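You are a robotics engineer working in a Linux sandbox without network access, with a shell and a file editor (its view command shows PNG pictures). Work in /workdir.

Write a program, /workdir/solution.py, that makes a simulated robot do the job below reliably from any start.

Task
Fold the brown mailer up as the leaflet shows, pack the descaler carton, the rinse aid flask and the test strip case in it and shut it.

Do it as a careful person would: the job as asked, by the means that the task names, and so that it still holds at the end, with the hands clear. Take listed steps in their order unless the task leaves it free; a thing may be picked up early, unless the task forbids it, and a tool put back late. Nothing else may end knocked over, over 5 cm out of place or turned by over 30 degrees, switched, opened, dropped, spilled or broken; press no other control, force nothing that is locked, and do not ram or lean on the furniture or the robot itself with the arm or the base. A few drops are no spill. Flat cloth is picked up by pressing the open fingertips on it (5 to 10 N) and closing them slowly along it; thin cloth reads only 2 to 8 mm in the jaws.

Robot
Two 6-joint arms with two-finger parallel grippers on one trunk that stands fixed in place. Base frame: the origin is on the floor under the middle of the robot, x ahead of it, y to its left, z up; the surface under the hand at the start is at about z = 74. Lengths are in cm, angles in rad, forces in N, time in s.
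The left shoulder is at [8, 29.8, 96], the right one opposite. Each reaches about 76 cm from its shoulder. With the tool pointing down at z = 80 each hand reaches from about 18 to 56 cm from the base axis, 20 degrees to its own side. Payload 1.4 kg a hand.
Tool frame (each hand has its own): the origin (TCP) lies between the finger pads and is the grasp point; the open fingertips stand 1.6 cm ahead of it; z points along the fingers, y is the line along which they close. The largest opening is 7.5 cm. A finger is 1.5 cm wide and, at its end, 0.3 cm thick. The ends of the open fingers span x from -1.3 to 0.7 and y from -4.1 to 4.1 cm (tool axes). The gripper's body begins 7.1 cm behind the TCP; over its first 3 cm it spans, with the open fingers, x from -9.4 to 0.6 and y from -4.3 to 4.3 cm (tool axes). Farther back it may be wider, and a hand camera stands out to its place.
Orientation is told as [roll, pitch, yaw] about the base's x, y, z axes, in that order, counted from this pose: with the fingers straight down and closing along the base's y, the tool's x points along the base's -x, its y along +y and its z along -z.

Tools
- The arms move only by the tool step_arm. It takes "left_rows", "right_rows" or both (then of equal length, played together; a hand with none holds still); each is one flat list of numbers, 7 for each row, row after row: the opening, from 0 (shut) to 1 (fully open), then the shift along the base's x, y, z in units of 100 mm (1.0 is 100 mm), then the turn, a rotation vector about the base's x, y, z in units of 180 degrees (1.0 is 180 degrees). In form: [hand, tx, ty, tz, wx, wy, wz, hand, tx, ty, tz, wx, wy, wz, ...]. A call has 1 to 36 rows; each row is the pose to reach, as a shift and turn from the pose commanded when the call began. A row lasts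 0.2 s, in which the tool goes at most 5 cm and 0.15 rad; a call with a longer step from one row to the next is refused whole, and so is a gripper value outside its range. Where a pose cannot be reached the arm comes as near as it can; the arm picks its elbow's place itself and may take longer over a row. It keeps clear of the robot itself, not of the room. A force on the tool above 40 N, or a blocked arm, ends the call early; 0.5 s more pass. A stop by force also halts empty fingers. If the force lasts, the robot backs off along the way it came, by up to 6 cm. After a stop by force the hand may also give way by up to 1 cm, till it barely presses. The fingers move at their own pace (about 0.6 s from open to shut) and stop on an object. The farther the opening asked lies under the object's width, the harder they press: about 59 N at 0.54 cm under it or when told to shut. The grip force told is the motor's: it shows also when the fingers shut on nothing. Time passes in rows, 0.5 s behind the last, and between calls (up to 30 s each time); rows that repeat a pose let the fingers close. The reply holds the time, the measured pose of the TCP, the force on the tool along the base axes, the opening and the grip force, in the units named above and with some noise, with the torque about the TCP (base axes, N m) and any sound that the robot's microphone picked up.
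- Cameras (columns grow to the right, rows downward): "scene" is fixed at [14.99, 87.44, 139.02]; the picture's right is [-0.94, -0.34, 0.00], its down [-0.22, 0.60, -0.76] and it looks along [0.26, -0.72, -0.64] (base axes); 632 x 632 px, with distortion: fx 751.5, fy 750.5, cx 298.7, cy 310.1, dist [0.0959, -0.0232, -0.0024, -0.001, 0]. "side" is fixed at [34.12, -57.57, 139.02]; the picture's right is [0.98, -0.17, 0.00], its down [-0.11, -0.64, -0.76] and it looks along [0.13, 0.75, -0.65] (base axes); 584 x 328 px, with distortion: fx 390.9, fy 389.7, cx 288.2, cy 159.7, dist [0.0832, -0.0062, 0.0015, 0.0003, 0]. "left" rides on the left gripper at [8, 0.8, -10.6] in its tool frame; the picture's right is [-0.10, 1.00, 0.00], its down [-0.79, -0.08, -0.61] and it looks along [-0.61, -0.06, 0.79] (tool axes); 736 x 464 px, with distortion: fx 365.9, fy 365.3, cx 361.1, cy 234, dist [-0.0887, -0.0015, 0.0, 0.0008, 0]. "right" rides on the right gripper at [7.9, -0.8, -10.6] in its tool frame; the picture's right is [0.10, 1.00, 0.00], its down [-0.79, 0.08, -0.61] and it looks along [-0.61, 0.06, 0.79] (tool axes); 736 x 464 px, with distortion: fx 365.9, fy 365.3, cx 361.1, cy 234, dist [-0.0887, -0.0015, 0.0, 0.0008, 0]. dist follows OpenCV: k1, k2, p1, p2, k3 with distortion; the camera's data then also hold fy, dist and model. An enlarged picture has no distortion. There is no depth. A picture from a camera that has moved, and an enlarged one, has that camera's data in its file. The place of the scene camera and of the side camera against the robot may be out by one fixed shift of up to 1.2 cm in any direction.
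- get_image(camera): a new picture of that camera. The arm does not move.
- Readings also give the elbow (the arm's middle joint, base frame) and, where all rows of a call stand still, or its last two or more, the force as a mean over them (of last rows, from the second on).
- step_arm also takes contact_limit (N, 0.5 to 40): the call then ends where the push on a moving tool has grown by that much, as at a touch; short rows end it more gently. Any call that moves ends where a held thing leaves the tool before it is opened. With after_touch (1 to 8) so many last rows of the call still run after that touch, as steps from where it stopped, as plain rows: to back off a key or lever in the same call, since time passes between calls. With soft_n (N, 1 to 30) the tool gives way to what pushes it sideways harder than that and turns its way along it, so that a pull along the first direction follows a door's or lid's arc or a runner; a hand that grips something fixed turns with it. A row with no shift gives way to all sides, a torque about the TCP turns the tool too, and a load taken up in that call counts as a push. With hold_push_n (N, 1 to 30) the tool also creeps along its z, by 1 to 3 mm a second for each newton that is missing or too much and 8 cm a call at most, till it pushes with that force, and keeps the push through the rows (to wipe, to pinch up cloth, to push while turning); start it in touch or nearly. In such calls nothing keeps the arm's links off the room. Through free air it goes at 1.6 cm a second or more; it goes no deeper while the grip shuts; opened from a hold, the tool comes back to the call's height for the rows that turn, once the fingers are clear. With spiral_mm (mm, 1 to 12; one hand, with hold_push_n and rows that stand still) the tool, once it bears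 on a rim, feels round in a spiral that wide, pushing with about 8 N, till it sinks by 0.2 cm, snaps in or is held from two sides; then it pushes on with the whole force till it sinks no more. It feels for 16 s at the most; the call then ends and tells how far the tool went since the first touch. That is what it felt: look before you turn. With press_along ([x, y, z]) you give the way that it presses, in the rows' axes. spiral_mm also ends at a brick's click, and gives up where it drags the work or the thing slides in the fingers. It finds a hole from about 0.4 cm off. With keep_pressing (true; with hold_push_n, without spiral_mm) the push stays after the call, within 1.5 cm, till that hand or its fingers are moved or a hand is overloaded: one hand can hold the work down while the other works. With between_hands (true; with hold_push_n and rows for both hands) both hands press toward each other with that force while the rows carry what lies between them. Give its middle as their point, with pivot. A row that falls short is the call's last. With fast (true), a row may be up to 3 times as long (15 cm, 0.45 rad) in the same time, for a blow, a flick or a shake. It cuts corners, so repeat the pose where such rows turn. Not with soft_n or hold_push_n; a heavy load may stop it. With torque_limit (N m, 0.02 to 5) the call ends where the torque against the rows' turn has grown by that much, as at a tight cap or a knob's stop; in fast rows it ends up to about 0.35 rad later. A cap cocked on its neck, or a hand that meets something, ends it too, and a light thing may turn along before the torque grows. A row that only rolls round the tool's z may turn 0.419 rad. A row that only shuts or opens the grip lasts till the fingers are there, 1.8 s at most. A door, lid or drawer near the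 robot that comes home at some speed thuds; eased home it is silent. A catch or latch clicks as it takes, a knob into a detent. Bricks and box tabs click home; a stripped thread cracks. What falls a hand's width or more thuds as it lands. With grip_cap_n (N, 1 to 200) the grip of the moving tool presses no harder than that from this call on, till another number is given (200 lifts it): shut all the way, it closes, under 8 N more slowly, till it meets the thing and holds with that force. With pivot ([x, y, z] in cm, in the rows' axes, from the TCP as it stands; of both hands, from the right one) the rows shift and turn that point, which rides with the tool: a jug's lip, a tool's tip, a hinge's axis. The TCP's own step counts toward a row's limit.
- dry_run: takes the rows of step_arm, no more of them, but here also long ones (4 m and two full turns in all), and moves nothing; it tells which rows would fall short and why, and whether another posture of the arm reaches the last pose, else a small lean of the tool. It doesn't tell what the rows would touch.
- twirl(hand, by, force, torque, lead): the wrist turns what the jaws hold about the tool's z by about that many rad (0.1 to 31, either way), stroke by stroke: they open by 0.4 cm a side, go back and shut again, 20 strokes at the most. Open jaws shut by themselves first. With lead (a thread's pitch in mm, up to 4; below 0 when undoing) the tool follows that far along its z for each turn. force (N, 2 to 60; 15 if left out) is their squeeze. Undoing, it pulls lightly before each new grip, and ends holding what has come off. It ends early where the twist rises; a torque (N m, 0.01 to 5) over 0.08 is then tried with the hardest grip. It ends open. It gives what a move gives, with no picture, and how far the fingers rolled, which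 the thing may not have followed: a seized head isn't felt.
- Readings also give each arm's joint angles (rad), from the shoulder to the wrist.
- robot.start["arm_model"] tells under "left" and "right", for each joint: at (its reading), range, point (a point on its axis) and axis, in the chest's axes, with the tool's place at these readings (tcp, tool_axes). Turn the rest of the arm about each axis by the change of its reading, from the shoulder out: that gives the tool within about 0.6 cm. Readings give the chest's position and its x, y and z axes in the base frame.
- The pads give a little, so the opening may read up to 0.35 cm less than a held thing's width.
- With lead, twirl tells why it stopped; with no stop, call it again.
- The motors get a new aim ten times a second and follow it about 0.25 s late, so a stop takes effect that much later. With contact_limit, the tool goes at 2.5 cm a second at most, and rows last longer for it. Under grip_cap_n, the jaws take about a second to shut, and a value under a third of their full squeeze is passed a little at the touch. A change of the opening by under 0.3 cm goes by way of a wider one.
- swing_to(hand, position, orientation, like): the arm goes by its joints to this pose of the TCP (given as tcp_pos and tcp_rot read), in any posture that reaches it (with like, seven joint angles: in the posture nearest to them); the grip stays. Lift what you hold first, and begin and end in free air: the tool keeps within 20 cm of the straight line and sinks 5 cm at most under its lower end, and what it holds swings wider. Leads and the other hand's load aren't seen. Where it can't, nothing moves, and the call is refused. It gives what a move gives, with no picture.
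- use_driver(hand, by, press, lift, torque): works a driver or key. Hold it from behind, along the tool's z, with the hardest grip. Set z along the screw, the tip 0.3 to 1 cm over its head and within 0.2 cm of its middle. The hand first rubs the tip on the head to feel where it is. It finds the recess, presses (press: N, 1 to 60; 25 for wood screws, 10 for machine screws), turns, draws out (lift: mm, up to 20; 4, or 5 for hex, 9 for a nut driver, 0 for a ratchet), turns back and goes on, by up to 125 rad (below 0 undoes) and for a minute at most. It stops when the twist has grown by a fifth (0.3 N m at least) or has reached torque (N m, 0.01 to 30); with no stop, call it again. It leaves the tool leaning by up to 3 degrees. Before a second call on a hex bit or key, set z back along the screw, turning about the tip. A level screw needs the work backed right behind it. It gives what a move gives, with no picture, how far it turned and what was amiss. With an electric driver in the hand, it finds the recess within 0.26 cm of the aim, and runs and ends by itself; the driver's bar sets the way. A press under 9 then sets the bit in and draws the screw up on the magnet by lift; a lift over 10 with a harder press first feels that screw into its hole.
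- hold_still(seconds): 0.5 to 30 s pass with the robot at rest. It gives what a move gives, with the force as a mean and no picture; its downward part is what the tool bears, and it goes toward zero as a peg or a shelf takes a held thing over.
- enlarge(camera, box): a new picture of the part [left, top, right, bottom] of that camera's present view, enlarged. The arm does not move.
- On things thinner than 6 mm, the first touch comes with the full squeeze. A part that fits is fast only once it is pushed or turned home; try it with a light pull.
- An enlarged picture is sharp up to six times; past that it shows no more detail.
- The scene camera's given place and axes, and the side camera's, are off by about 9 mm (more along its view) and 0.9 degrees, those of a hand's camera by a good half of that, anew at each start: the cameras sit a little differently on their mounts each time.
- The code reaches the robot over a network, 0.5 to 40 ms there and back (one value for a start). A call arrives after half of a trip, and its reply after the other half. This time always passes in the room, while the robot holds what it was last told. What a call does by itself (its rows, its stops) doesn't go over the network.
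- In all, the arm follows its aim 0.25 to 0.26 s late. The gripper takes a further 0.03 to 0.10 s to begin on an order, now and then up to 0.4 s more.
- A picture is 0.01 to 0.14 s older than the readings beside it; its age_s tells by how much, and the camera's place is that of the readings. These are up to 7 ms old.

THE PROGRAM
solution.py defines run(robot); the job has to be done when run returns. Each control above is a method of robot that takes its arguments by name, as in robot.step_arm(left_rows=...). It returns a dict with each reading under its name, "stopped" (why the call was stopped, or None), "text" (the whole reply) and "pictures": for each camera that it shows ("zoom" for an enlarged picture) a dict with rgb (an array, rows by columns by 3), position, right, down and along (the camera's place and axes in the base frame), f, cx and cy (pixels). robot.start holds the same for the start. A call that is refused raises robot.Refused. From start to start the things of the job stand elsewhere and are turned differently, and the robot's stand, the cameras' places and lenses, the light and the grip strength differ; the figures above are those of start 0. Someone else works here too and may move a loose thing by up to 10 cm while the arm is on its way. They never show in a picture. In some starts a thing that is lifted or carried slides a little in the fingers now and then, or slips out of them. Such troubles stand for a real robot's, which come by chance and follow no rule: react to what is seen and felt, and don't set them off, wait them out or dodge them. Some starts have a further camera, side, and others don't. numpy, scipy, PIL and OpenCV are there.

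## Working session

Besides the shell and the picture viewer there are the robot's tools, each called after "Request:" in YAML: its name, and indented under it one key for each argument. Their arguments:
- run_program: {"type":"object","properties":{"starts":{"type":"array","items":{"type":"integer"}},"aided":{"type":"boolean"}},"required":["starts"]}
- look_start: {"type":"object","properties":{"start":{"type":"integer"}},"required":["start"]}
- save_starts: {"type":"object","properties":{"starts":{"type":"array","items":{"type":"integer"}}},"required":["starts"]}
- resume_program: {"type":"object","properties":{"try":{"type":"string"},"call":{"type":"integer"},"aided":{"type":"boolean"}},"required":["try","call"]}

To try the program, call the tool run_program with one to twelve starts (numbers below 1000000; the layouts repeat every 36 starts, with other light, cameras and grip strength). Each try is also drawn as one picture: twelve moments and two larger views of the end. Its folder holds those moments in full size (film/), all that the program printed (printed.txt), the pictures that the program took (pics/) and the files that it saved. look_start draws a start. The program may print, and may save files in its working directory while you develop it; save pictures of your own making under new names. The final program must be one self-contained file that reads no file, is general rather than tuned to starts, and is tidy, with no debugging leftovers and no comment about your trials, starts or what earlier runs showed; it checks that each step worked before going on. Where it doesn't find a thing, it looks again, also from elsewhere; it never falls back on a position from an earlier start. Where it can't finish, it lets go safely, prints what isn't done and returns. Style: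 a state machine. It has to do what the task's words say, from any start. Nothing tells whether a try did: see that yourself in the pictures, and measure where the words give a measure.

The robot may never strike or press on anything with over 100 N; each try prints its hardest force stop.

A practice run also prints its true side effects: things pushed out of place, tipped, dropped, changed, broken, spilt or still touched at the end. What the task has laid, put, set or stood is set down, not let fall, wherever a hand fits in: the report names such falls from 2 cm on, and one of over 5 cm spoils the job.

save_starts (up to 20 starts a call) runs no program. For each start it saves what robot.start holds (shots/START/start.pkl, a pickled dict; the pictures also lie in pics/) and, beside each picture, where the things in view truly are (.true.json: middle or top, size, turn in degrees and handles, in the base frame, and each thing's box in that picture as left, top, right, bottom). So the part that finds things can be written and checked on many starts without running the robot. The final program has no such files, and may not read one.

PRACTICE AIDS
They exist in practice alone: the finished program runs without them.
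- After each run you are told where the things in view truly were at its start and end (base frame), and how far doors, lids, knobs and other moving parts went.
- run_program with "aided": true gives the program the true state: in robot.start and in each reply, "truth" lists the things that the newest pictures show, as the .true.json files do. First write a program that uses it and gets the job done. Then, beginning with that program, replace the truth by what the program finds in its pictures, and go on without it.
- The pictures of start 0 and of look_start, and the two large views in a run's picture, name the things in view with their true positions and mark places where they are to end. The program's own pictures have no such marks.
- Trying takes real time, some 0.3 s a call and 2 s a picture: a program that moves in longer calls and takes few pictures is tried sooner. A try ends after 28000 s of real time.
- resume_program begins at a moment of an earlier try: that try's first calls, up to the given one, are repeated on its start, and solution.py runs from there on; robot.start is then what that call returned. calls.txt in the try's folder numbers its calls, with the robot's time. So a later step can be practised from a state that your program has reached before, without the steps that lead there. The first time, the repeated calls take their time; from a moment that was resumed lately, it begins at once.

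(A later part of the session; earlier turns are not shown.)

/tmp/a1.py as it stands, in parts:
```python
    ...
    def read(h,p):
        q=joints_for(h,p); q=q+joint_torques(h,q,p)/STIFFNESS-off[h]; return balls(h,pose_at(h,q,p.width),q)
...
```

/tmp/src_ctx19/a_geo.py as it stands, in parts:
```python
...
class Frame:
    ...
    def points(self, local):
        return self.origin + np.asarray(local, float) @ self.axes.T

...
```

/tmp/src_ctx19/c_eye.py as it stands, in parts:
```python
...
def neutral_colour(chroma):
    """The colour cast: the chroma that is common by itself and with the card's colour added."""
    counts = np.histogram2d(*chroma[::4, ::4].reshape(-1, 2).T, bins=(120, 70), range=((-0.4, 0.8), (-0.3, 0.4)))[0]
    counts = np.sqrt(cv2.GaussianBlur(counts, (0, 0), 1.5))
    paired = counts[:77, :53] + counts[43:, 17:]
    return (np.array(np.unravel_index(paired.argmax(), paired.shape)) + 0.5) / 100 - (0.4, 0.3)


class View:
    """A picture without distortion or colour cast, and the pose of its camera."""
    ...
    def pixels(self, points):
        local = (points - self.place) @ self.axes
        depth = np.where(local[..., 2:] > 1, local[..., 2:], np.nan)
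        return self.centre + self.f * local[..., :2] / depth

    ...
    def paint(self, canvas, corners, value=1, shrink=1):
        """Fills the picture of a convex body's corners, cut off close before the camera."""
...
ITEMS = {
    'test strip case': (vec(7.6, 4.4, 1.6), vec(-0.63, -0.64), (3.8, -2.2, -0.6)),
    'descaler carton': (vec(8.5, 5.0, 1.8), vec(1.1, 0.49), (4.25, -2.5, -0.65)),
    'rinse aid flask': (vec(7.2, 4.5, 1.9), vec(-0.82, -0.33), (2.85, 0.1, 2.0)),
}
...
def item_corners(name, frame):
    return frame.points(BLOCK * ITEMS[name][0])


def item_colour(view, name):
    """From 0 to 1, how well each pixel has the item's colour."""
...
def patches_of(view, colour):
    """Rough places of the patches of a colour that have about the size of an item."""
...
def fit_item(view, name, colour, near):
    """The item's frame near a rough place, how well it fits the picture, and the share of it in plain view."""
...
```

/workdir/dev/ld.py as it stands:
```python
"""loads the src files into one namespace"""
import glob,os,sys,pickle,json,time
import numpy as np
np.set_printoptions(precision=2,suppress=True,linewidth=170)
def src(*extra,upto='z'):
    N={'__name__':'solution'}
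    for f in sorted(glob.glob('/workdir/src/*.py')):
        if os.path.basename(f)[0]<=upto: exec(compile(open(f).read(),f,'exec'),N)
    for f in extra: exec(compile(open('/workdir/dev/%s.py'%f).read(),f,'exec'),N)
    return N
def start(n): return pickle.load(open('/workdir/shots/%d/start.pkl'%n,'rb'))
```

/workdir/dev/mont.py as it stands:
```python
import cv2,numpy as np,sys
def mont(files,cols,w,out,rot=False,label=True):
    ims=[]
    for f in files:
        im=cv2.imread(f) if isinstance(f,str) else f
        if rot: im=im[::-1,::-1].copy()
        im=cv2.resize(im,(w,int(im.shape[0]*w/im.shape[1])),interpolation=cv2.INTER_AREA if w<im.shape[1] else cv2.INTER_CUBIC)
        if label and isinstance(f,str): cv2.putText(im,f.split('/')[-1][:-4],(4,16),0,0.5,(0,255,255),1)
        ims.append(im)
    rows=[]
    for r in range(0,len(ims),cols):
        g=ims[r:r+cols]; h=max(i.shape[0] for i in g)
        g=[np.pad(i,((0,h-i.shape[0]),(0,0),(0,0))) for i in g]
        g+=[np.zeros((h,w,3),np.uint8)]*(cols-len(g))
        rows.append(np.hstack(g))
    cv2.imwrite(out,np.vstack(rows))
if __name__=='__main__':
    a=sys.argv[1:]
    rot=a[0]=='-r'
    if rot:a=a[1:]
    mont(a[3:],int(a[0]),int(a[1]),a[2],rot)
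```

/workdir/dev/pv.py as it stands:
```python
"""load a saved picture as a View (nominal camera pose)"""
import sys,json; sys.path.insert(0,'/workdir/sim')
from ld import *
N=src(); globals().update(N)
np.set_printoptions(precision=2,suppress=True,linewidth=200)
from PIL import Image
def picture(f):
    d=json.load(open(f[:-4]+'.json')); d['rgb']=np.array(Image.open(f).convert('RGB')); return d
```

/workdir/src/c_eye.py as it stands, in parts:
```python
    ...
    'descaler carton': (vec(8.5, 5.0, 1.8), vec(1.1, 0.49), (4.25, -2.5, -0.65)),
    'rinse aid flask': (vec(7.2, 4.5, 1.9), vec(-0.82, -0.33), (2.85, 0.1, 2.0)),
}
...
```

```bash
cd /workdir; cat src/h_crew.py
```

```text
# ---------------------------------------------------------- moving and looking

LOOKOUTS = ((30, 24, 100), (28, 34, 99), (25, 44, 98), (22, 52, 100))


def locate(views, guess, shapes, reach, doubted=()):
    """The fit of the mailer to the views.

    `shapes` are the crease angles that it may have by now, `reach` is how far it may
    have slid, and the `doubted` creases may stand at any angle.
    """
    def fitted(mailer, slide, loose):
        creases = np.where(np.abs(mailer.angles) > 1, 2.5, 0.3)
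        creases[[INDEX[name] for name in loose]] = 10
        return Fit(views, mailer, vec(1, 1, 3) * slide, creases, [0.05, 0.05, 0.05, 0.12, 0.12, 0.12])

    loose = sorted({name for shape in shapes for name in shape})
    fit = fitted(guess, reach, loose)
    fit.align([0, 1, 2], vec(0.4, 0.4, 1.5) * reach, 3 + int(np.log2(reach)))
    fit.refine()
    if shapes:
        placed = fit.mailer()
        chosen = max((placed.folded(shape) for shape in shapes), key=lambda mailer: fitted(mailer, 1, ()).full_score(0 * fit.change))
        fit = fitted(chosen, 1, loose)
        fit.refine((8, 6, 4, 3, 3))
    if doubted:
        fit = fitted(fit.mailer(), 1, doubted)
        for name in doubted:
            fit.scan(name, np.arange(-16, 112, 8))
        fit = fitted(fit.mailer(), 1, loose)
        fit.refine((8, 6, 4, 3, 3))
    return fit


class Crew(Arms):
    """Takes the hands round the mailer and keeps track of it."""

    def __init__(self, robot):
        super().__init__(robot)
        self.mailer = None
        self.shapes, self.views = [], []
        self.releases = {}

    def body(self, hand):
        return balls(hand, self.pose(hand), self.joints(hand))

    def clearances(self, hand, pose, other):
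        q = joints_for(hand, pose)
        if joint_room(q) < -0.02:
            return np.full(6, -99.0)
        body = balls(hand, pose, q)
        load = [(*(pose.place + pose.axes @ vec(x, 0, 1)), 3) for x in (-2.5, 2.5) if hand == self.laden]
        return vec(self.mailer.room(np.vstack([body, *load])), gap(body, other) - 2.8, platform_room(body) - 0.3,
                   table_room(body) - 2, pose.place[2] - TABLE - 4.5, 60 - (body[:, 0] + body[:, 3]).max())

    def route(self, hand, goal):
        """A path through free air to the goal, or None."""
        start, other = self.goal(hand), self.body(OTHER[hand])
        if joint_room(joints_for(hand, goal)) < 0:
            return None
        ends = np.minimum(*(self.clearances(hand, pose, other) for pose in (start, goal))) - 0.3
        needed = np.minimum(1.5, ends)
        needed[1] = np.clip(ends[1], 0, 1.5 + 1.5 * self.meetings)
        home = Pose(vec(32, -26 * SIGN[hand], 99), DOWN, goal.width)
        for slack, via, height in product((0, 1), ([], [home]), (0, 84, 88, 93, 98, 104)):
            needed[[0, 5]] = np.minimum(1.5 - 1.2 * slack, ends[[0, 5]] - (0, 4 * slack))
            first, last = (pose.raised(max(0, height - pose.place[2])) for pose in (start, goal))
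            stops = [stop for stop in (start, first, *via, last, goal) if joint_room(joints_for(hand, stop)) > -0.02]
            path = [pose for a, b in zip(stops, stops[1:]) if norm(a.place - b.place) > 0.01 for pose in joint_path(hand, a, b)]
            if all((self.clearances(hand, pose, other) >= needed).all() for pose in path):
                return path or [goal]
        return None

    def reach(self, hand, goal):
        path = self.route(hand, goal)
        if path is None and OTHER[hand] not in self.releases:
            self.park(OTHER[hand], LOOKOUTS[2:])
            path = self.route(hand, goal)
        if path is None:
            raise Setback(f'the {hand} hand finds no way')
        self.play({hand: path}, step=4.4, swing=7.7, hold=1, free=True)

    def park(self, hand, places=LOOKOUTS, avoid=None):
        """Takes a hand to a place from which it sees the mailer, clear of some balls."""
        middle = self.mailer.frame.points((0, 5, 0))
        for (x, y, z), part in product(places, (0, 0.25, 0.5, 1)):
            ahead = vec(x + 22, -y * SIGN[hand], TABLE)
            pose = gazing(vec(x, -y * SIGN[hand], z), middle + (ahead - middle) * part)
            if ease(hand, [pose])[0] > 0 and (avoid is None or gap(balls(hand, pose), avoid) > 6):
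                if pose.near(self.goal(hand), 1, 15):
                    return
                path = self.route(hand, pose)
                if path:
                    self.play({hand: path}, step=4.4, swing=7.7, hold=1, free=True)
                    return

    def park_both(self):
        hands = sorted(HANDS, key=lambda hand: self.goal(hand).place[2], reverse=True)
        for hand in hands:
            self.park(hand, LOOKOUTS[:1], self.body(OTHER[hand]))
        for hand in hands:
            self.park(hand)

    def look(self, cameras, reach=1.0, doubted=()):
        """Brings the mailer's pose and creases up to date; returns whether it was seen clearly."""
        self.views, fits = [self.view(camera) for camera in cameras], []
        for each in (reach, 3 * reach, 9 * reach):
            fit = locate(self.views, self.mailer, self.shapes, each, doubted)
            fits.append((fit.share(), fit.mailer()))
            if fits[-1][0] > 0.72:
                break
        share, mailer = max(fits, key=lambda fit: fit[0] - 0.05 * (fit is not fits[0]))
        if share > 0.6:
            self.mailer, self.shapes = mailer, []
        return share > 0.6

    def expect(self, changes, *others):
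        """Notes the crease angles that a step should leave, and those that it may leave if it fails."""
        self.mailer = self.mailer.folded(changes)
        self.shapes = [changes, *others] * bool(others)

    def do(self, hand, path, **manner):
        self.play({hand: self.mailer.frame.poses(path)}, **manner)

    def follow(self, hand, path, hinge=None):
        """Takes a loaded hand along a path, allowing at each pose for what it is off.

        Round a hinge that runs along the mailer's x, the hand may sink toward the hinge.
        """
        frame, arm, sunk = self.mailer.frame, self.arm[hand], 0.0
        for count, pose in enumerate(path):
            radius = 0 * X if hinge is None else (pose.place - hinge) * (0, 1, 1)
            radius = frame.axes @ radius / max(norm(radius), 1)
            deeper = max(0, self.error(hand) @ radius)
            arm.goal, sunk = arm.goal.moved(-deeper * radius), sunk + deeper
            self.trim(hand, 0.5 if count else 0)
            self.play({hand: [frame.pose(pose).moved(-sunk * radius)]}, step=1)

    def go_over(self, hand, move, frame):
        if OTHER[hand] not in self.releases:
            swept = np.vstack([balls(hand, pose) for pose in frame.poses(key_poses(move)) if joints_for(hand, pose) is not None])
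            if gap(self.body(OTHER[hand]), swept) < 6:
                self.park(OTHER[hand], avoid=swept)
        self.reach(hand, frame.pose(move['over'][0]))

    def begin(self, hand, move):
        self.approach(hand, move)
        self.descend(hand, move)

    def approach(self, hand, move):
        """Takes the hand over the place of a move and looks once more."""
        planned = self.mailer.frame
        self.go_over(hand, move, planned)
        if not (self.look([hand]) or OTHER[hand] in self.releases or self.look([OTHER[hand]])):
            raise Setback('the mailer is not seen clearly')
        if not self.mailer.frame.near(planned, 2.5, 7):
            raise Setback('the mailer lies elsewhere now')

    def descend(self, hand, move):
        self.releases[hand] = self.mailer.frame.poses(move['over'][::-1])
        *path, last = move['over'] + move['down']
        span = max(1.5, norm(last.place - path[-1].place))
        self.do(hand, path + [last.toward(path[-1], rest / span) for rest in (1.5, 0.8, 0.35, 0)], hold=1, free=True)
        self.settle(hand)

    def hold(self, hand, move):
        """Sets a hand to hold the mailer till it is told to let go."""
        self.begin(hand, move)
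        self.releases[hand] = self.mailer.frame.poses(move['leave'])
        if 'shut' in move:
            self.shut_on(hand, move['shut'])
        self.do(hand, move['press'], step=0.4 if 'shut' not in move else 1)

    def shut_on(self, hand, path):
        self.do(hand, path, hold=3)
        if self.width(hand) < 0.08:
            raise Setback(f'the {hand} hand has missed the card')

    def back_off(self, hand):
        """Opens the jaws a little, and takes them off whatever they touch and above the mailer."""
        self.releases.pop(hand)
        self.arm[hand].cap, self.arm[hand].bias = FULL_GRIP, np.zeros(6)
        pose = self.pose(hand).opened(min(FULL_WIDTH, self.width(hand) + 2))
        path = [pose, pose, pose.drawn(3)] + [pose.drawn(5).raised(up) for up in (4, 8, 12) if pose.place[2] + up < 94]
        self.play({hand: list(takewhile(lambda pose: joint_room(joints_for(hand, pose)) > -0.02, path))}, step=1.5)

    def let_go(self, hand, path=None):
        """Takes the hand off the mailer, along this path or the one that was kept for it."""
        kept = self.releases.pop(hand)
        self.arm[hand].cap, self.arm[hand].bias = FULL_GRIP, np.zeros(6)
        self.play({hand: self.mailer.frame.poses(path) if path else kept}, step=1.5)
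```

```bash
cd /workdir; cat src/i_job.py
```

```text
# ------------------------------------------------------------- state machine

SEARCH = (((30, 30, 98), (42, 38)), ((36, 26, 100), (60, 26)), ((24, 36, 102), (30, 42)), ((34, 14, 100), (52, 8)),
          ((24, 18, 102), (28, 18)))
# For each flap, the angle that is wanted of it and the one that will do after some tries.
STANDING = {'front': (72, 66), 'right wing': (86, 82), 'left wing': (96, 84), 'back': (68, 56)}
VISITS = {'inspect': 150, 'recover': 25, 'carry': 12, 'pry': 10, 'fold': 7, 'pack': 9, 'tuck_in': 8}
ITEM_GRIP = 25
PINCH = 8
SIDE_SHAPES = list(product((0, 18, 36, 52, 66), (0, 12, 28, 48, 68, 90, 112, 135)))
LID_SHAPES = ([(lid, tuck) for lid in (4, 16) for tuck in (0, 20, 40, 62)] + [(lid, 66) for lid in range(28, 130, 10)]
              + [(120, 35), (150, 106), (160, 102), (170, 94), (181, 86)])


def lone(name, angles):
    return [{name: angle} for angle in angles]


def side_shape(side, outer, bend):
    top = max(0, bend - 30) * 0.55
    return {side + ' outer': outer, side + ' top': top, side + ' inner': bend - top}


class Job(Crew):
    """The states.  Each is a method that returns the next state, or nothing to have the work inspected."""

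    def __init__(self, robot):
        super().__init__(robot)
        self.table = self.flat_room = None
        self.items, self.shifts, self.packed, self.locked = {}, Counter(), [], set()
        self.visits, self.upset, self.pinch_radius = Counter(), False, 4.55

    def work(self, state=('survey',)):
        while state != ('done',):
            self.visits[state] += 1
            if self.visits[state] > VISITS.get(state[0], 5):
                return self.give_up(state)
            state = self.step(state)
        print('The mailer is packed and shut.')

    def step(self, state):
        try:
            return getattr(self, state[0])(*state[1:]) or ('inspect',)
        except Setback as setback:
            print(f'{" ".join(state)}: {setback}')
            return 'recover',

    def recover(self):
        """Gets both hands off the work."""
        self.upset = True
        if self.laden:
            self.set_down(self.laden)
        for hand in reversed(list(self.releases)):
            self.back_off(hand)
        return ('survey',) if self.table is None else None

    def give_up(self, state):
        try:
            self.recover()
            if self.mailer:
                self.park_both()
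        except Setback as setback:
            print(setback)
        left = [name for name in ITEMS if name not in self.packed]
        print(f'Not done: the step "{" ".join(state)}" keeps failing.', f'Not packed: {", ".join(left)}.' * bool(left),
              'The mailer is not shut.')

    def inspect(self):
        """Looks at the work with both hands and names the next state."""
        self.park_both()
        doubted = self.loose_creases() if self.upset else ()
        if not self.look(HANDS, 1.5, doubted):
            for hand in HANDS:
                self.park(hand, LOOKOUTS[1 + self.visits['recover',] % 3:])
            if not self.look(HANDS, 3, doubted):
                raise Setback('the mailer is not seen clearly')
        self.upset = False
        self.note_items(self.views, [name for name in ITEMS if name not in self.packed])
        return self.next_state()

    def loose_creases(self):
        """The creases that a mishap may have bent."""
        parts = [side + part for side in HANDS if side not in self.locked for part in (' outer', ' inner', ' front ear', ' back ear')]
        return ['front', 'back'] * (not self.locked) + parts + ['left wing', 'right wing'] * (self.mailer.lid < LID_LIES)

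    def next_state(self):
        mailer = self.mailer
        if len(self.packed) == len(ITEMS):
            return self.shutting()
        for name in ITEMS:
            if name not in self.items and name not in self.packed:
                return 'find', name
        for name, frame in sorted(self.items.items(), key=lambda item: item[1].origin[0]):
            if len(self.locked) < 2 and in_the_way(name, frame, self.needed_room() + (0, 2.6, 99)[min(self.shifts[name], 2)]):
                return 'shift', name
        if mailer['back'] < 10:
            if not mailer.frame.near(self.table.flat_place, 2.5, 7):
                flap = first_flap(mailer)
                return self.raising(flap) if mailer[flap] < 70 and self.raising(flap) else ('carry',)
            return self.raising('right wing') or self.raising('left wing') or ('crank',)
        if self.raising('back') and max(mailer['left back ear'], mailer['right back ear']) < 45:
            return 'crank',
        if not mailer.frame.near(BUILDING_PLACE, 2.2, 6):
            return 'carry',
        if not self.locked and self.raising('front'):
            return self.raising('front')
        for side in ('right', 'left'):
            if mailer[side + ' outer'] < 20 and min(mailer[side + ' front ear'], mailer[side + ' back ear']) < 70:
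                return 'twist_ears', side
        for side in ('right', 'left'):
            if side not in self.locked:
                return ('pry', side + ' inner') if mailer[side + ' top'] + mailer[side + ' inner'] < LIFTED else ('roll', side)
        waiting = [name for name in ITEMS if name not in self.packed]
        return 'pack', min(waiting[:-1] or waiting, key=lambda name: self.visits['pack', name])

    def needed_room(self):
        return self.flat_room if self.mailer['back'] < 10 else room_while_building(self.mailer)

    def shutting(self):
        """The state that takes the lid further toward shut."""
        mailer = self.mailer
        if mailer.lid > 175:
            return 'done',
        if mailer.lid > 135 and mailer['tuck'] > 80:
            return 'press_lid',
        if mailer.lid > LID_LIES:
            return 'tuck_in',
        if not mailer.frame.near(SHUTTING_PLACE, 3, 8):
            return 'carry',
        return ('crease_tuck',) if mailer['tuck'] < 54 else ('tuck_in',)

    def raising(self, flap):
        """The state that takes a flap further toward standing, if it does not stand."""
        state = ('crank',) if flap == 'back' else ('pry' if self.mailer[flap] < LIFTED else 'fold', flap)
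        return state if self.mailer[flap] < STANDING[flap][self.visits[state] > 2] else None

    def survey(self):
        """Finds the blank and the items, and measures the errors of the arms and their cameras against the blank."""
        for hand in HANDS:
            self.restart(hand, self.width(hand))
        views = [self.view(camera) for camera in ('scene', *HANDS)]
        for hand, view in zip(HANDS, views[1:]):
            self.calibration.fingers[hand] = fit_fingers(hand, [view])
            self.calibration.mounts[hand] = self.calibration.fingers[hand][0]
        fit = Fit(views, Mailer(find_blank(views)[0]), (2, 2, 4), np.zeros(len(NAMES)), (1, 1, 1, 2, 2, 3))
        fit.refine((16, 12, 9, 6, 4))
        self.mailer = fit.mailer()
        self.calibration.sightings, views = [], views[:1]
        for hand in HANDS:
            self.park(OTHER[hand], LOOKOUTS[2:])
            views += self.sight_blank(hand)
        self.mailer = Mailer(self.calibration.solve(self.mailer.frame))
        for hand in HANDS:
            self.relax(hand)
        for view in views[1:]:
            view.place, view.axes = self.calibration.camera(view.hand, view.joints)
        self.park_both()
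        self.note_items(views[1:])
        for name in ITEMS:
            views += [] if name in self.items else self.search(name)
        self.table = Table(views, self.mailer.outline() + [item_corners(name, frame) for name, frame in self.items.items()])
        self.flat_room = self.table.room_while_flat(self.mailer, first_flap(self.mailer))

    def sight_blank(self, hand):
        """Takes pictures of the blank from several sides for the calibration."""
        views = []
        for pose in plan_sightings(hand, self.mailer.frame.points((0, 5, 0))):
            if self.route(hand, pose):
                self.reach(hand, pose)
                view = self.view(hand)
                fit = Fit([view], self.mailer, np.zeros(3), np.zeros(len(NAMES)), (2, 2, 1, 3, 3, 5))
                fit.align(Fit.CAMERAS + np.array([0, 1, 2, 5]), (2, 2, 1, 4))
                fit.refine()
                if fit.share() > 0.7:
                    self.calibration.add(hand, view.joints, fit)
                    views.append(view)
        if len(views) < 4:
            raise Setback(f'the {hand} hand has seen too little of the blank')
        return views

    def note_items(self, views, names=ITEMS):
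        """Notes the items that the views show well, if they are new or have been moved."""
        for name in names:
            frame, quality = max((find_item(view, name) for view in views), key=lambda sighting: sighting[1])
            if quality > 0.55 and (name not in self.items or norm(frame.origin - self.items[name].origin) > 2):
                self.items[name] = frame

    def find(self, name):
        """Finds an item again that was moved or has slipped; it may have fallen into the box."""
        if self.locked:
            middle = self.mailer.frame.origin
            self.reach('right', gazing(middle + vec(-5, -4, 23), middle))
            if shows_inside(self.view('right'), name, self.mailer.frame):
                return self.packed.append(name)
        self.search(name)

    def search(self, name):
        """Looks over the table till an item is seen; returns the views that it took."""
        views = []
        for hand, ((x, y, z), (far, aside)) in product(HANDS if name.endswith('flask') else HANDS[::-1], SEARCH):
            k = -SIGN[hand]
            pose = gazing(vec(x, k * y, z), vec(far, k * aside, TABLE))
            if ease(hand, [pose])[0] > 0 and self.route(hand, pose):
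                self.reach(hand, pose)
                views.append(self.view(hand))
                self.note_items(views[-1:], [each for each in ITEMS if each not in self.items and each not in self.packed])
            if name in self.items:
                return views
        raise Setback(f'the {name} is nowhere to be seen')

    def pry(self, flap):
        """Bends a flat flap so far that its edge stays off the table."""
        _, hand, move, _ = plan_prying(self.mailer, flap, (21, 18, 15)[self.visits['pry', flap] % 3])
        self.begin(hand, move)
        self.expect({flap: 12}, *lone(flap, (0, 6, 18, 24)))
        self.do(hand, move['press'], step=0.4, hold=1)
        self.arm[hand].cap = 13
        self.do(hand, move['close'], hold=4)
        self.do(hand, move['lift'], step=2, hold=8)
        self.let_go(hand, move['leave'])

    def fold(self, flap):
        """Folds the front wall or a wing well past square, so that it stays standing."""
        (_, hand, move, swept), holder = plan_wedging(self.mailer, flap, 0.3 * ((self.visits['fold', flap] - 1) % 3))
        self.hold(holder.hand, holder.move)
        self.begin(hand, move)
        ears = {side + ' front ear': -7 for side in HANDS}
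        self.expect({flap: 87, **ears} if flap == 'front' else {flap: 102}, *lone(flap, range(0, 112, 8)))
        self.do(hand, move['meet'], step=0.5, hold=1)
        self.follow(hand, move['fold'] + move['fold'][-1:])
        self.wait(10 if flap == 'front' else 6)
        self.let_go(hand, move['back'] + move['leave'])
        self.let_go(holder.hand)

    def carry(self):
        """Takes the mailer by a standing flap to the place where the next steps are done."""
        goal = BUILDING_PLACE if self.mailer['back'] > 10 else self.table.flat_place
        goal = SHUTTING_PLACE if len(self.packed) == len(ITEMS) else goal
        (_, hand, move, _), frames, handle = plan_carrying(self.mailer, carrying_frames(self.mailer, goal, self.table.far))
        self.go_over(hand, move, self.mailer.frame)
        self.park(OTHER[hand], avoid=ease(hand, [frame.pose(move['shut'][0]) for frame in frames])[1])
        self.begin(hand, move)
        self.shut_on(hand, move['shut'])
        if handle in HANDLES:
            self.expect({handle: self.mailer[handle] - 4}, *lone(handle, range(64, 112, 8)))
        grip = move['shut'][0]
        self.play({hand: [frame.pose(grip.raised(0.4)) for frame in [self.mailer.frame] + frames[1:]] + [frames[-1].pose(grip)]},
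                  swing=7.4, hold=1)
        self.mailer = self.mailer.moved(frames[-1])
        self.settle(hand)
        self.let_go(hand, move['leave'])

    def crank(self):
        """Folds the back wall."""
        (_, hand, move, _), holder = plan_cranking(self.mailer)
        self.hold(holder.hand, holder.move)
        self.begin(hand, move)
        self.shut_on(hand, move['shut'])
        self.expect({'back': 77, 'lid': -84, 'left back ear': -12, 'right back ear': -12, 'right wing': 96},
                    *({'back': angle, 'lid': -angle * 1.1} for angle in range(0, 90, 10)))
        self.do(hand, move['fold'], step=1)
        self.wait(10)
        self.do(hand, move['back'], step=1)
        self.let_go(hand, move['leave'])
        self.let_go(holder.hand)

    def twist_ears(self, side):
        """Turns the two ears of one side in."""
        k = SIGN[side]
        self.hold(OTHER[side], holding((-k * 20.5, 0), -k * X, -10))
        for j, wall in ((1, 'back'), (-1, 'front')):
            ear = f'{side} {wall} ear'
            if self.mailer[ear] < 70:
                move = ear_twisting(k, j, self.mailer[wall], self.mailer[ear])
                self.begin(side, move)
                self.shut_on(side, move['shut'])
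                self.expect({ear: 90}, *lone(ear, range(0, 110, 12)))
                self.do(side, move['fold'], swing=7.4)
                self.wait(6.5 + 1.5 * j)
                self.do(side, move['back'], swing=7.4)
                self.let_go(side, move['leave'])
        self.let_go(OTHER[side])

    def roll(self, side):
        """Rolls a side wall over the ears and presses its tabs into the slots."""
        k, other, clicks = SIGN[side], OTHER[side], self.clicks
        if other in self.locked:
            self.hold(other, wall_gripping(-k, 0, 4, SIDE_LEAN, 12))
        else:
            self.hold(other, propping(-k, self.mailer['back'], self.mailer[other + ' back ear']))
            self.expect({'back': PROPPED})
        move = side_rolling(k, self.mailer[side + ' outer'], self.mailer[side + ' top'] + self.mailer[side + ' inner'])
        self.begin(side, move)
        self.expect(side_shape(side, 90, 180), *(side_shape(side, *shape) for shape in SIDE_SHAPES))
        self.do(side, move['meet'], step=0.5, hold=1)
        self.do(side, move['sweep'] + move['bend'], step=1)
        if self.error(side)[2] < -1.3:
            raise Setback(f'the {side} inner wall does not go down')
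        self.do(side, move['press'], step=1)
        self.wait(6)
        self.do(side, move['upright'])
        self.lock(side, move['leave'])
        if self.clicks > clicks:
            self.locked.add(side)
        self.let_go(other)

    def lock(self, side, leave):
        """Squeezes a rolled wall and draws it down; if its tabs do not click, presses on its top."""
        clicks, lock, seat = self.clicks, side_locking(SIGN[side], 14), side_seating(SIGN[side])
        self.do(side, lock['shut'], hold=2)
        if not 0.6 < self.width(side) < 1.7:
            raise Setback(f'the {side} wall is not in the jaws')
        self.arm[side].cap = 12
        self.do(side, lock['loosen'], hold=2)
        self.do(side, lock['slide'], step=0.3)
        self.do(side, lock['open'], step=1.5)
        self.arm[side].cap = FULL_GRIP
        self.do(side, leave, step=1.5)
        if self.clicks == clicks and self.look([side]) and self.mailer[side + ' outer'] > 80:
            self.do(side, seat['over'] + seat['down'], hold=2, free=True)
            self.settle(side)
            self.do(side, seat['press'], step=0.4, hold=2)
            self.do(side, seat['leave'], hold=1)
        self.releases.pop(side)

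    def over_item(self, name, hand, move):
        """Takes the hand down to an item, with a look from above and one from close by; returns the item's frame."""
        planned = self.items.pop(name)
        self.go_over(hand, move, planned)
        frame = follow_item(self.view(hand), name, planned)
        if frame is None:
            raise Setback(f'the {name} is not under the hand')
        for path, step in ((move['near'], 2), (move['down'], 0.6)):
            self.items[name] = frame
            if not frame.near(planned, 3, 15):
                raise Setback(f'the {name} lies elsewhere now')
            self.releases[hand] = frame.poses(move['over'])
            self.play({hand: frame.poses([move['near'][0]] + path)}, step=step, hold=1, free=True)
            if path is move['near']:
                frame = follow_item(self.view(hand), name, frame) or frame
        self.settle(hand)
        return frame

    def pick(self, name, hand, move):
        grip = self.over_item(name, hand, move).pose(move['shut'][0])
        self.arm[hand].cap = ITEM_GRIP
        self.play({hand: [grip]}, hold=6)
        self.laden = hand
        del self.items[name]
        self.check_load(name, hand)
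        self.play({hand: [grip.raised(3.2)]}, step=1.2)
        self.check_load(name, hand)

    def check_load(self, name, hand):
        if abs(self.width(hand) - ITEMS[name][0][1]) > 0.9:
            raise Setback(f'the {name} is not in the jaws')

    def set_down(self, hand):
        """Lowers what the jaws hold till it bears on something, and lets go."""
        while self.width(hand) > 1 and self.goal(hand).place[2] > TABLE + 1.3:
            if self.bearing(hand) or self.error(hand)[2] < -0.35:
                break
            self.play({hand: [self.goal(hand).raised(-0.4)]})
        pose = self.goal(hand).raised(max(0, -self.error(hand)[2])).opened(min(FULL_WIDTH, self.width(hand) + 0.9))
        self.arm[hand].cap, self.laden = FULL_GRIP, None
        self.releases.pop(hand, None)
        self.play({hand: [pose] * 4 + [pose.raised(max(7, TABLE + 11.5 - pose.place[2]))]}, step=1.5)

    def room_beside(self, name):
        """For each cell, how far it lies from the other items."""
        return room_map([item_rim(other, frame) for other, frame in self.items.items() if other != name])

    def shift(self, name):
        """Puts an item where it is out of the way and can be packed from."""
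        frame, room = self.items[name], self.needed_room()
        grips = plan_picking(name, frame, self.mailer)
        if not grips:
            return 'drag', name
        plan = plan_shifting(name, frame, grips, self.table, room, self.room_beside(name))
        if plan:
            (_, hand, move, _), spot = plan
            self.pick(name, hand, move)
            grip = spot.pose(move['shut'][0])
            self.reach(hand, grip.raised(3.2))
            self.check_load(name, hand)
            self.play({hand: [grip.raised(0.5)]}, step=0.6, hold=1, free=True)
            self.items[name] = spot
            self.shifts[name] += 1
            self.set_down(hand)
        else:
            self.shifts[name] += 1

    def drag(self, name):
        """Pulls an item nearer that lies too far off to be gripped."""
        _, hand, move, _ = plan_dragging(name, self.items[name], self.mailer, self.room_beside(name))
        frame = self.over_item(name, hand, move)
        del self.items[name]
        self.play({hand: frame.poses(move['pull'])}, step=1.2)
        self.releases[hand] = frame.poses(move['leave'])
        self.let_go(hand)

    def pack(self, name):
        """Lays an item in the box, on those that are there already."""
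        floor = CARD + sum(ITEMS[each][0][2] for each in self.packed)
        plans = plan_packing(name, self.items[name], self.mailer, floor)
        if not plans:
            return ('shift', name) if self.visits['pack', name] > 1 else None
        (_, hand, move, _), (_, _, laying, _) = plans[0]
        self.pick(name, hand, move)
        self.go_over(hand, {'over': laying['beside'] + laying['over']}, self.mailer.frame)
        self.check_load(name, hand)
        self.do(hand, laying['over'], step=2, hold=1, free=True)
        self.settle(hand)
        self.check_load(name, hand)
        self.do(hand, laying['down'], step=0.6, hold=1, free=True)
        self.set_down(hand)
        if shows_inside(self.view(hand), name, self.mailer.frame):
            self.packed.append(name)

    def expect_lid(self, lid, tuck):
        wall = self.mailer['back']
        self.expect({'lid': lid - wall, 'tuck': tuck}, *({'lid': lid - wall, 'tuck': tuck} for lid, tuck in LID_SHAPES))

    def begin_at_lid(self, make, what):
        """Begins a move of the left hand that is made to fit the lid as it stands at the last look; returns its lean and the move."""
        lean, move = plan_lid(self.mailer, make, what)
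        self.approach('left', move)
        move = make(self.mailer['back'], self.mailer.lid, self.mailer['tuck'], lean)
        self.descend('left', move)
        return lean, move

    def crease_tuck(self):
        """Bends the tuck flap, so that a fingertip can get behind it."""
        _, move = self.begin_at_lid(tuck_creasing, 'bend the tuck flap')
        self.shut_on('left', move['shut'])
        self.expect_lid(16, 64)
        self.do('left', move['fold'], step=1.2, swing=7.4)
        self.wait(8)
        self.do('left', move['back'], step=1.2, swing=7.4)
        self.let_go('left', move['leave'])

    def tuck_in(self):
        """Pinches the tuck flap against the wings, swings the lid till the flap is inside the front wall, and presses it shut."""
        if self.mailer.lid < LID_LIES:
            self.hold('right', wall_gripping(1, -2.3, 4.9, 42, 7))
        lean, move = self.begin_at_lid(partial(corner_pinching, radius=self.pinch_radius), 'pinch the lid')
        self.expect_lid(88, 66)
        self.arm['left'].cap = PINCH
        self.follow('left', move['fold'])
        if norm(self.error('left')) > 1.5:
            raise Setback('the fingers are not astride the lid')
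        self.do('left', move['shut'], hold=5)
        self.check_pinch(4.2)
        if 'right' in self.releases:
            self.let_go('right')
        self.park('right')
        self.arm['left'].bias = np.zeros(6)
        self.follow('left', self.pinching(move['swing']), lid_hinge(self.mailer['back']))
        self.check_pinch(2.8)
        frame, move = self.mailer.frame, lid_pressing(self.mailer['back'], TUCKED_IN, self.width('left'), lean)
        slid = (frame.local(self.pose('left').place) - move['lift'][0].place) * Y
        self.mailer = self.mailer.moved(Frame(*frame.points(slid)[:2], frame.yaw))
        self.follow('left', move['lift'][1:])
        self.press_home(move)

    def pinching(self, path):
        """The poses of a path, for as long as the pinch holds."""
        for pose in path:
            self.check_pinch(2.75 if pose is path[-1] else 3.2)
            yield pose

    def check_pinch(self, least):
        """If the pinch is too deep or too shallow, the next one is made to allow for it."""
        if not least < self.width('left') < 6.1:
            self.pinch_radius = np.clip(self.pinch_radius + (0.5 if self.width('left') < 6 else -0.6), 3.5, 5.5)
            raise Setback('the pinch on the lid does not hold')

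    def press_lid(self):
        """Presses home a lid whose tuck flap is in already."""
        _, move = self.begin_at_lid(lambda wall, lid, _, lean: lid_pressing(wall, lid, 3, lean), 'press the lid')
        self.press_home(move)

    def press_home(self, move):
        self.expect_lid(181, 86)
        self.arm['left'].bias = np.zeros(6)
        self.do('left', move['press'], step=0.5)
        self.play({'left': [self.goal('left').moved(-self.error('left') * (1, 1, 0))]})
        self.wait(30 if self.visits['press_lid',] else 12)
        self.let_go('left', move['leave'])


def run(robot):
    Job(robot).work()
```

```bash
cd /workdir; cat > /tmp/v.py <<'E'
exec(open('/workdir/dev/pv.py').read())
from mont import mont
A='runs/081_start100/pics/';B='runs/081_start102/pics/'
ims=[]
for f in (B+'044_left.png',B+'049_left.png',B+'004_left.png',A+'532_left.png'):
    p=picture(f); v=View(p); name='rinse aid flask'; c=item_colour(v,name)
    pl=patches_of(v,c)
    for q in pl:
        fr,a,s=fit_item(v,name,c,q); print(f,q,fr.origin,fr.yaw,a,s)
        px=v.pixels(fr.origin).astype(int)-24
        im=p['rgb'].copy()
        w=np.s_[max(0,px[1]-70):px[1]+70,max(0,px[0]-70):px[0]+70]
        ims.append(cv2.resize(im[w],(420,420)))
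        can=np.zeros(v.card.shape,np.uint8)
        size,_,(half,start,end)=ITEMS[name]
        v.paint(can,item_corners(name,fr)); v.paint(can,fr.points(np.array([(x,y,size[2]) for x in (-half,half) for y in (start,end)])),0)
        m=np.dstack([c*255,can*150,0*can]).astype(np.uint8)[24:,24:]
        ims.append(cv2.resize(m[w],(420,420)))
mont(ims,4,330,'/tmp/m.png')
E
sim/run /tmp/v.py
```

```text
runs/081_start102/pics/044_left.png [35.89 40.09 75.4 ] [36.83 40.74 74.  ] -42.5 0.43562374 1.0
runs/081_start102/pics/049_left.png [36.19 39.36 75.4 ] [36.84 39.71 74.  ] -40.0 0.39368 1.0
runs/081_start102/pics/004_left.png [36.19 40.95 75.4 ] [36.44 40.59 74.  ] -41.25 0.48258716 1.0
runs/081_start100/pics/532_left.png [49.09 34.48 75.4 ] [50.32 34.88 74.  ] -100.0 0.81916195 1.0
```

View /tmp/m.png

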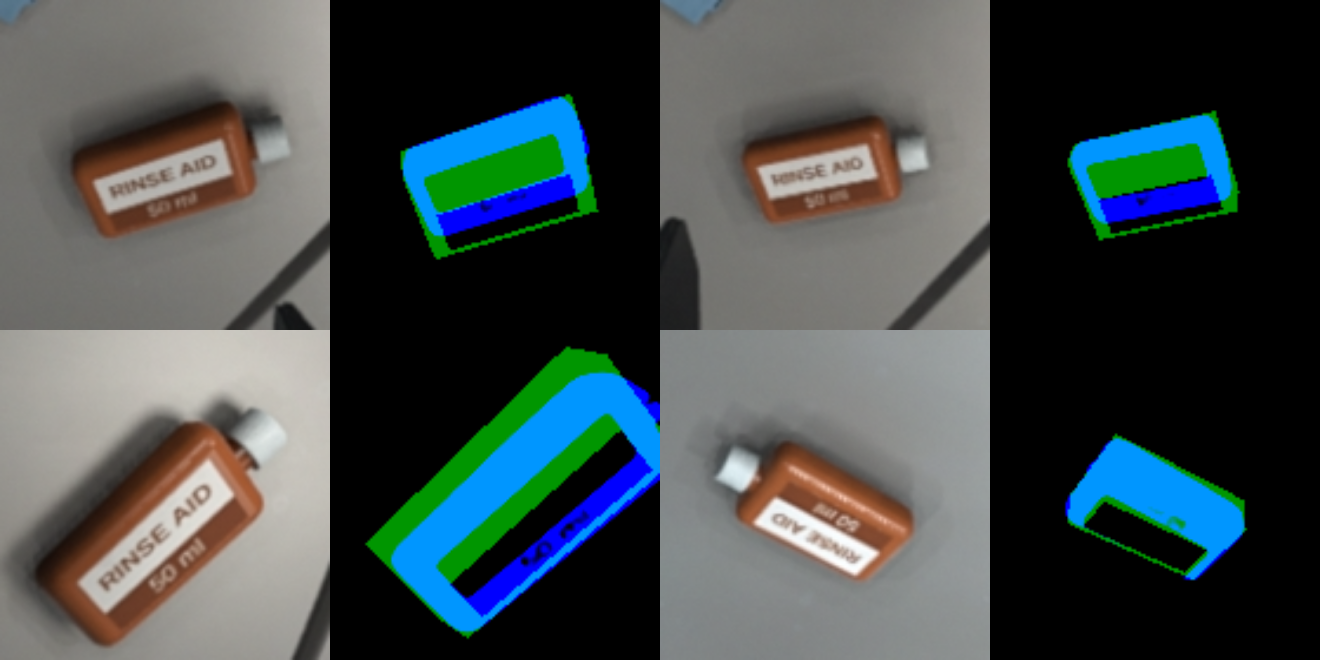

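```bash
cd /workdir; cat > /tmp/v2.py <<'E'
exec(open('/workdir/dev/pv.py').read())
import glob
out={}
for f in sorted(glob.glob('shots/*/pics/000_*.png')+glob.glob('runs/08*/pics/000_*.png')+glob.glob('runs/07*/pics/000_*.png')):
    rgb=np.array(Image.open(f).convert('RGB')).astype(np.float32); logs=np.log(cv2.GaussianBlur(rgb,(0,0),0.7)+12); ch=logs[...,:1]-logs[...,:0:-1]
    out.setdefault(f.split('_')[-1],[]).append(neutral_colour(ch))
for k,v in out.items(): print(k,len(v),np.percentile(v,(0,5,50,95,100),axis=0).T)
E
sim/run /tmp/v2.py; grep -n "def climb" -A22 src/*.py; sed -n 1,200p src/e_arm.py
```

```text
left.png 66 [[-0.15 -0.13 -0.03  0.05  0.16]
 [-0.07 -0.07 -0.02  0.04  0.07]]
right.png 66 [[-0.14 -0.1  -0.01  0.12  0.14]
 [-0.07 -0.05 -0.01  0.08  0.1 ]]
scene.png 66 [[-0.23 -0.1   0.01  0.07  0.07]
 [-0.13 -0.05 -0.01  0.04  0.04]]
side.png 66 [[-0.14 -0.11 -0.02  0.05  0.08]
 [-0.07 -0.06 -0.01  0.02  0.05]]
src/c_eye.py:219:def climb(score, start, steps, rounds):
src/c_eye.py-220-    """Walks uphill along each unknown in turn, with ever smaller steps."""
src/c_eye.py-221-    best, top = np.array(start, float), score(start)
src/c_eye.py-222-    for size in 0.5 ** np.arange(rounds):
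src/c_eye.py-223-        for _ in range(6):
src/c_eye.py-224-            before = top
src/c_eye.py-225-            for i, sign in product(np.flatnonzero(steps), (1, -1)):
src/c_eye.py-226-                trial = best.copy()
src/c_eye.py-227-                trial[i] += sign * size * steps[i]
src/c_eye.py-228-                value = score(trial)
src/c_eye.py-229-                if value > top:
src/c_eye.py-230-                    best, top = trial, value
src/c_eye.py-231-            if top == before:
src/c_eye.py-232-                break
src/c_eye.py-233-    return best, top
src/c_eye.py-234-
src/c_eye.py-235-
src/c_eye.py-236-class Fit:
src/c_eye.py-237-    """The mailer's pose and creases as some views show them.
src/c_eye.py-238-
src/c_eye.py-239-    The unknowns are changes to a guess: the mailer's x, y and yaw, the angle of each
src/c_eye.py-240-    crease, and for each camera a shift and a turn about its fingertips.  The spreads
src/c_eye.py-241-    tell how far each of them may be out.
# ---------------------------------------------------------------------- arms

FRICTION = vec(0.25, 1.3, 0.9, 0.9, 0.6, 0.6) * DEG
NEAR_ENOUGH = vec(0.06, 0.08, 0.08, 0.15, 0.15, 0.4) * DEG
LARGEST_BIAS = vec(2, 2, 2, 5, 5, 3) * DEG
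FULL_GRIP = 200
# The poses in which each arm has been stopped; other ways are tried first from then on.
MISHAPS = {hand: [] for hand in HANDS}


def rows_between(start, end, step, swing):
    """The number of rows in which no row moves more than `step`, turns more than `swing` or adds over 4 N."""
    needs = (norm(end.place - start.place) / step, norm(turn_of(end.axes @ start.axes.T)) / swing,
             norm(end.force - start.force) / 4)
    return max(1, int(np.ceil(max(needs) - 1e-6)))


def subdivided(starts, paths, step, swing):
    """The hands' paths, cut into rows that are played together."""
    rows, last = {hand: [] for hand in paths}, dict(starts)
    for poses in zip(*paths.values()):
        count = max(rows_between(last[hand], pose, step, swing) for hand, pose in zip(paths, poses))
        for hand, pose in zip(paths, poses):
            rows[hand] += [last[hand].toward(pose, (i + 1) / count) for i in range(count)]
            last[hand] = pose
    return rows


class Arm:
    """Turns the poses that a hand is to take into orders that allow for its soft, rubbing joints."""

    def __init__(self, hand):
        self.hand = hand
        self.goal = self.told = None
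        self.cap = self.told_cap = FULL_GRIP
        self.lag = np.array([-FRICTION, FRICTION])
        self.heading, self.bias = np.zeros(6), np.zeros(6)

    def order(self, offsets):
        q = joints_for(self.hand, self.goal)
        q = q + joint_torques(self.hand, q, self.goal) / STIFFNESS + self.bias - offsets
        q += self.lag.mean(0) + (self.lag[1] - self.lag[0]) / 2 * self.heading
        return pose_at(self.hand, np.clip(q, LOWER + 0.003, UPPER - 0.003), self.goal.width)

    def advance(self, pose, offsets):
        moved = joints_for(self.hand, pose) - joints_for(self.hand, self.goal)
        self.heading = np.clip(self.heading + np.clip(moved / (0.15 * DEG), -1, 1), -1, 1)
        self.goal = pose
        return self.order(offsets)

    def learn(self, before, after):
        """Notes how far each joint trails its order; `before` and `after` are readings around a free move."""
        trail = joints_for(self.hand, self.told) - after
        for j in np.flatnonzero((np.abs(self.heading) > 0.99) & (np.abs(trail) < 2.5 * DEG)):
            side, sign = int(self.heading[j] > 0), self.heading[j]
            if (after[j] - before[j]) * sign > 0.1 * DEG or (trail[j] - self.lag[side, j]) * sign > 0:
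                self.lag[side, j] += 0.6 * (trail[j] - self.lag[side, j])


class Arms:
    """Both arms and the cameras, in true coordinates."""

    def __init__(self, robot):
        self.robot = robot
        self.reading = robot.start
        self.calibration = Calibration()
        self.arm = {hand: Arm(hand) for hand in HANDS}
        self.clicks, self.meetings, self.laden = 0, 0, None

    def read_joints(self, hand):
        return np.delete(self.reading[hand + '_joint angles'], 2)

    def joints(self, hand):
        return self.read_joints(hand) + self.calibration.offsets[hand]

    def width(self, hand):
        return self.reading[hand + '_gripper_width']

    def pose(self, hand):
        return pose_at(hand, self.joints(hand), self.width(hand))

    def goal(self, hand):
        return self.arm[hand].goal

    def error(self, hand):
        return self.goal(hand).place - self.pose(hand).place

    def bearing(self, hand):
        return self.reading[hand + '_force'][2] > 8

    def call(self, control, **arguments):
        try:
            self.reading = getattr(self.robot, control)(**arguments)
        except self.robot.Refused as refusal:
            raise Setback(f'a call was refused: {refusal}') from refusal
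        self.clicks += self.reading['text'].count('click')
        self.meetings += 'meet the other arm' in self.reading['text']

    def wait(self, seconds):
        self.call('hold_still', seconds=seconds)

    def restart(self, hand, width):
        """Orders the arm to the pose that it reads, so that its order is known again, and makes that its goal."""
        arm, place, turned = self.arm[hand], self.reading[hand + '_tcp_pos'], self.reading[hand + '_tcp_rot']
        arm.told = Pose(place, Rotation.from_euler('xyz', turned).as_matrix() @ DOWN, min(width, FULL_WIDTH))
        self.relax(hand)
        self.call('swing_to', hand=hand, position=list(place), orientation=list(turned),
                  like=list(self.reading[hand + '_joint angles']))

    def relax(self, hand):
        """Makes the pose that the hand is in its goal, without load."""
        arm = self.arm[hand]
        arm.goal = pose_at(hand, np.clip(self.joints(hand), LOWER + 0.01, UPPER - 0.01), arm.told.width)
        arm.heading, arm.bias = np.zeros(6), np.zeros(6)

    def play(self, paths, step=2.5, swing=6.0, hold=0, free=False):
        """Moves the hands along their paths; `hold` repeats the last row and `free` says that nothing is touched."""
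        rows = subdivided({hand: self.goal(hand) for hand in paths}, paths, step, swing)
        if any(joint_room(joints_for(hand, pose)) < -0.03 for hand in rows for pose in rows[hand]):
            raise Setback('a pose is out of reach')
        before = {hand: self.read_joints(hand) for hand in rows}
        for hand, poses in rows.items():
            rows[hand] = [self.arm[hand].advance(pose, self.calibration.offsets[hand]) for pose in poses]
            rows[hand] += rows[hand][-1:] * hold
        self.send(rows)
        for hand in rows if free else ():
            self.arm[hand].learn(before[hand], self.read_joints(hand))

    def send(self, rows):
        """Sends orders, and takes them up again where a call ends only because something left the fingers."""
        while any(rows.values()):
            rows = subdivided({hand: self.arm[hand].told for hand in rows}, rows, 4.8, 8.3)
            arguments = {'grip_cap_n': arm.cap for arm in map(self.arm.get, rows) if arm.cap != arm.told_cap}
            for hand, poses in rows.items():
                told = self.arm[hand].told
                arguments[hand + '_rows'] = [float(value) for pose in poses[:36] for value in (
                    min(1.0, max(0.0, pose.width / FULL_WIDTH)), *((pose.place - told.place) / 10),
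                    *(turn_of(pose.axes @ told.axes.T) / 180))]
            self.call('step_arm', **arguments)
            for hand, poses in rows.items():
                self.arm[hand].told, self.arm[hand].told_cap = poses[:36][-1], self.arm[hand].cap
            done = self.after_stop(rows) if self.reading['stopped'] or 'out of reach' in self.reading['text'] else 36
            rows = {hand: poses[done:] for hand, poses in rows.items()}

    def after_stop(self, rows):
        """A stop voids both arms' orders.  Returns the number of rows that need not be sent again."""
        stopped, slip = self.reading['stopped'], re.search(r'stopped in row (\d+).*left the tool', self.reading['text'])
        if not slip or self.laden:
            for hand in HANDS if stopped else rows:
                self.restart(hand, self.arm[hand].told.width if hand not in rows else self.width(hand))
            for hand in rows:
                MISHAPS[hand].append(self.pose(hand))
            raise Setback('an arm was stopped' if stopped else 'an arm fell short')
        done = int(slip.group(1)) - 1
        for hand, arm in self.arm.items():
            kept = arm.told, arm.goal, arm.heading, arm.bias
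            self.restart(hand, rows[hand][done].width if hand in rows else arm.told.width)
            order, arm.goal, arm.heading, arm.bias = kept
            if hand not in rows and norm(arm.goal.force) > 0:
                self.send({hand: [order]})
        return done

    def settle(self, hand, tolerance=0.15):
        """Brings a free hand to its goal against the joints' friction, or just above what it touches there."""
        arm = self.arm[hand]
        for _ in range(4):
            if self.bearing(hand):
                self.play({hand: [arm.goal.raised(0.3)]}, hold=1)
                continue
            if norm(self.error(hand)) < tolerance:
                break
            before = self.read_joints(hand)
            off = joints_for(hand, arm.goal) - self.joints(hand)
            arm.heading = np.where(np.abs(off) > NEAR_ENOUGH, np.sign(off), arm.heading / 2)
            self.send({hand: [arm.order(self.calibration.offsets[hand])] * 2})
            arm.learn(before, self.read_joints(hand))

    def trim(self, hand, gain):
        """Allows in later orders for a part of what a loaded hand is off its goal."""
        arm = self.arm[hand]
        off = joints_for(hand, arm.goal) - self.joints(hand)
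        arm.bias = np.clip(arm.bias + gain * off, -LARGEST_BIAS, LARGEST_BIAS)

    def view(self, camera):
        """A camera's picture with its true pose and the robot masked."""
        view = View(self.robot.get_image(camera=camera)['pictures'][camera])
        if camera in HANDS:
            view.hand, view.joints = camera, self.read_joints(camera)
            view.place, view.axes = self.calibration.camera(camera, view.joints)
        view.mask_robot(camera, {hand: self.pose(hand) for hand in HANDS}, {hand: self.joints(hand) for hand in HANDS}, 4)
        return view
```

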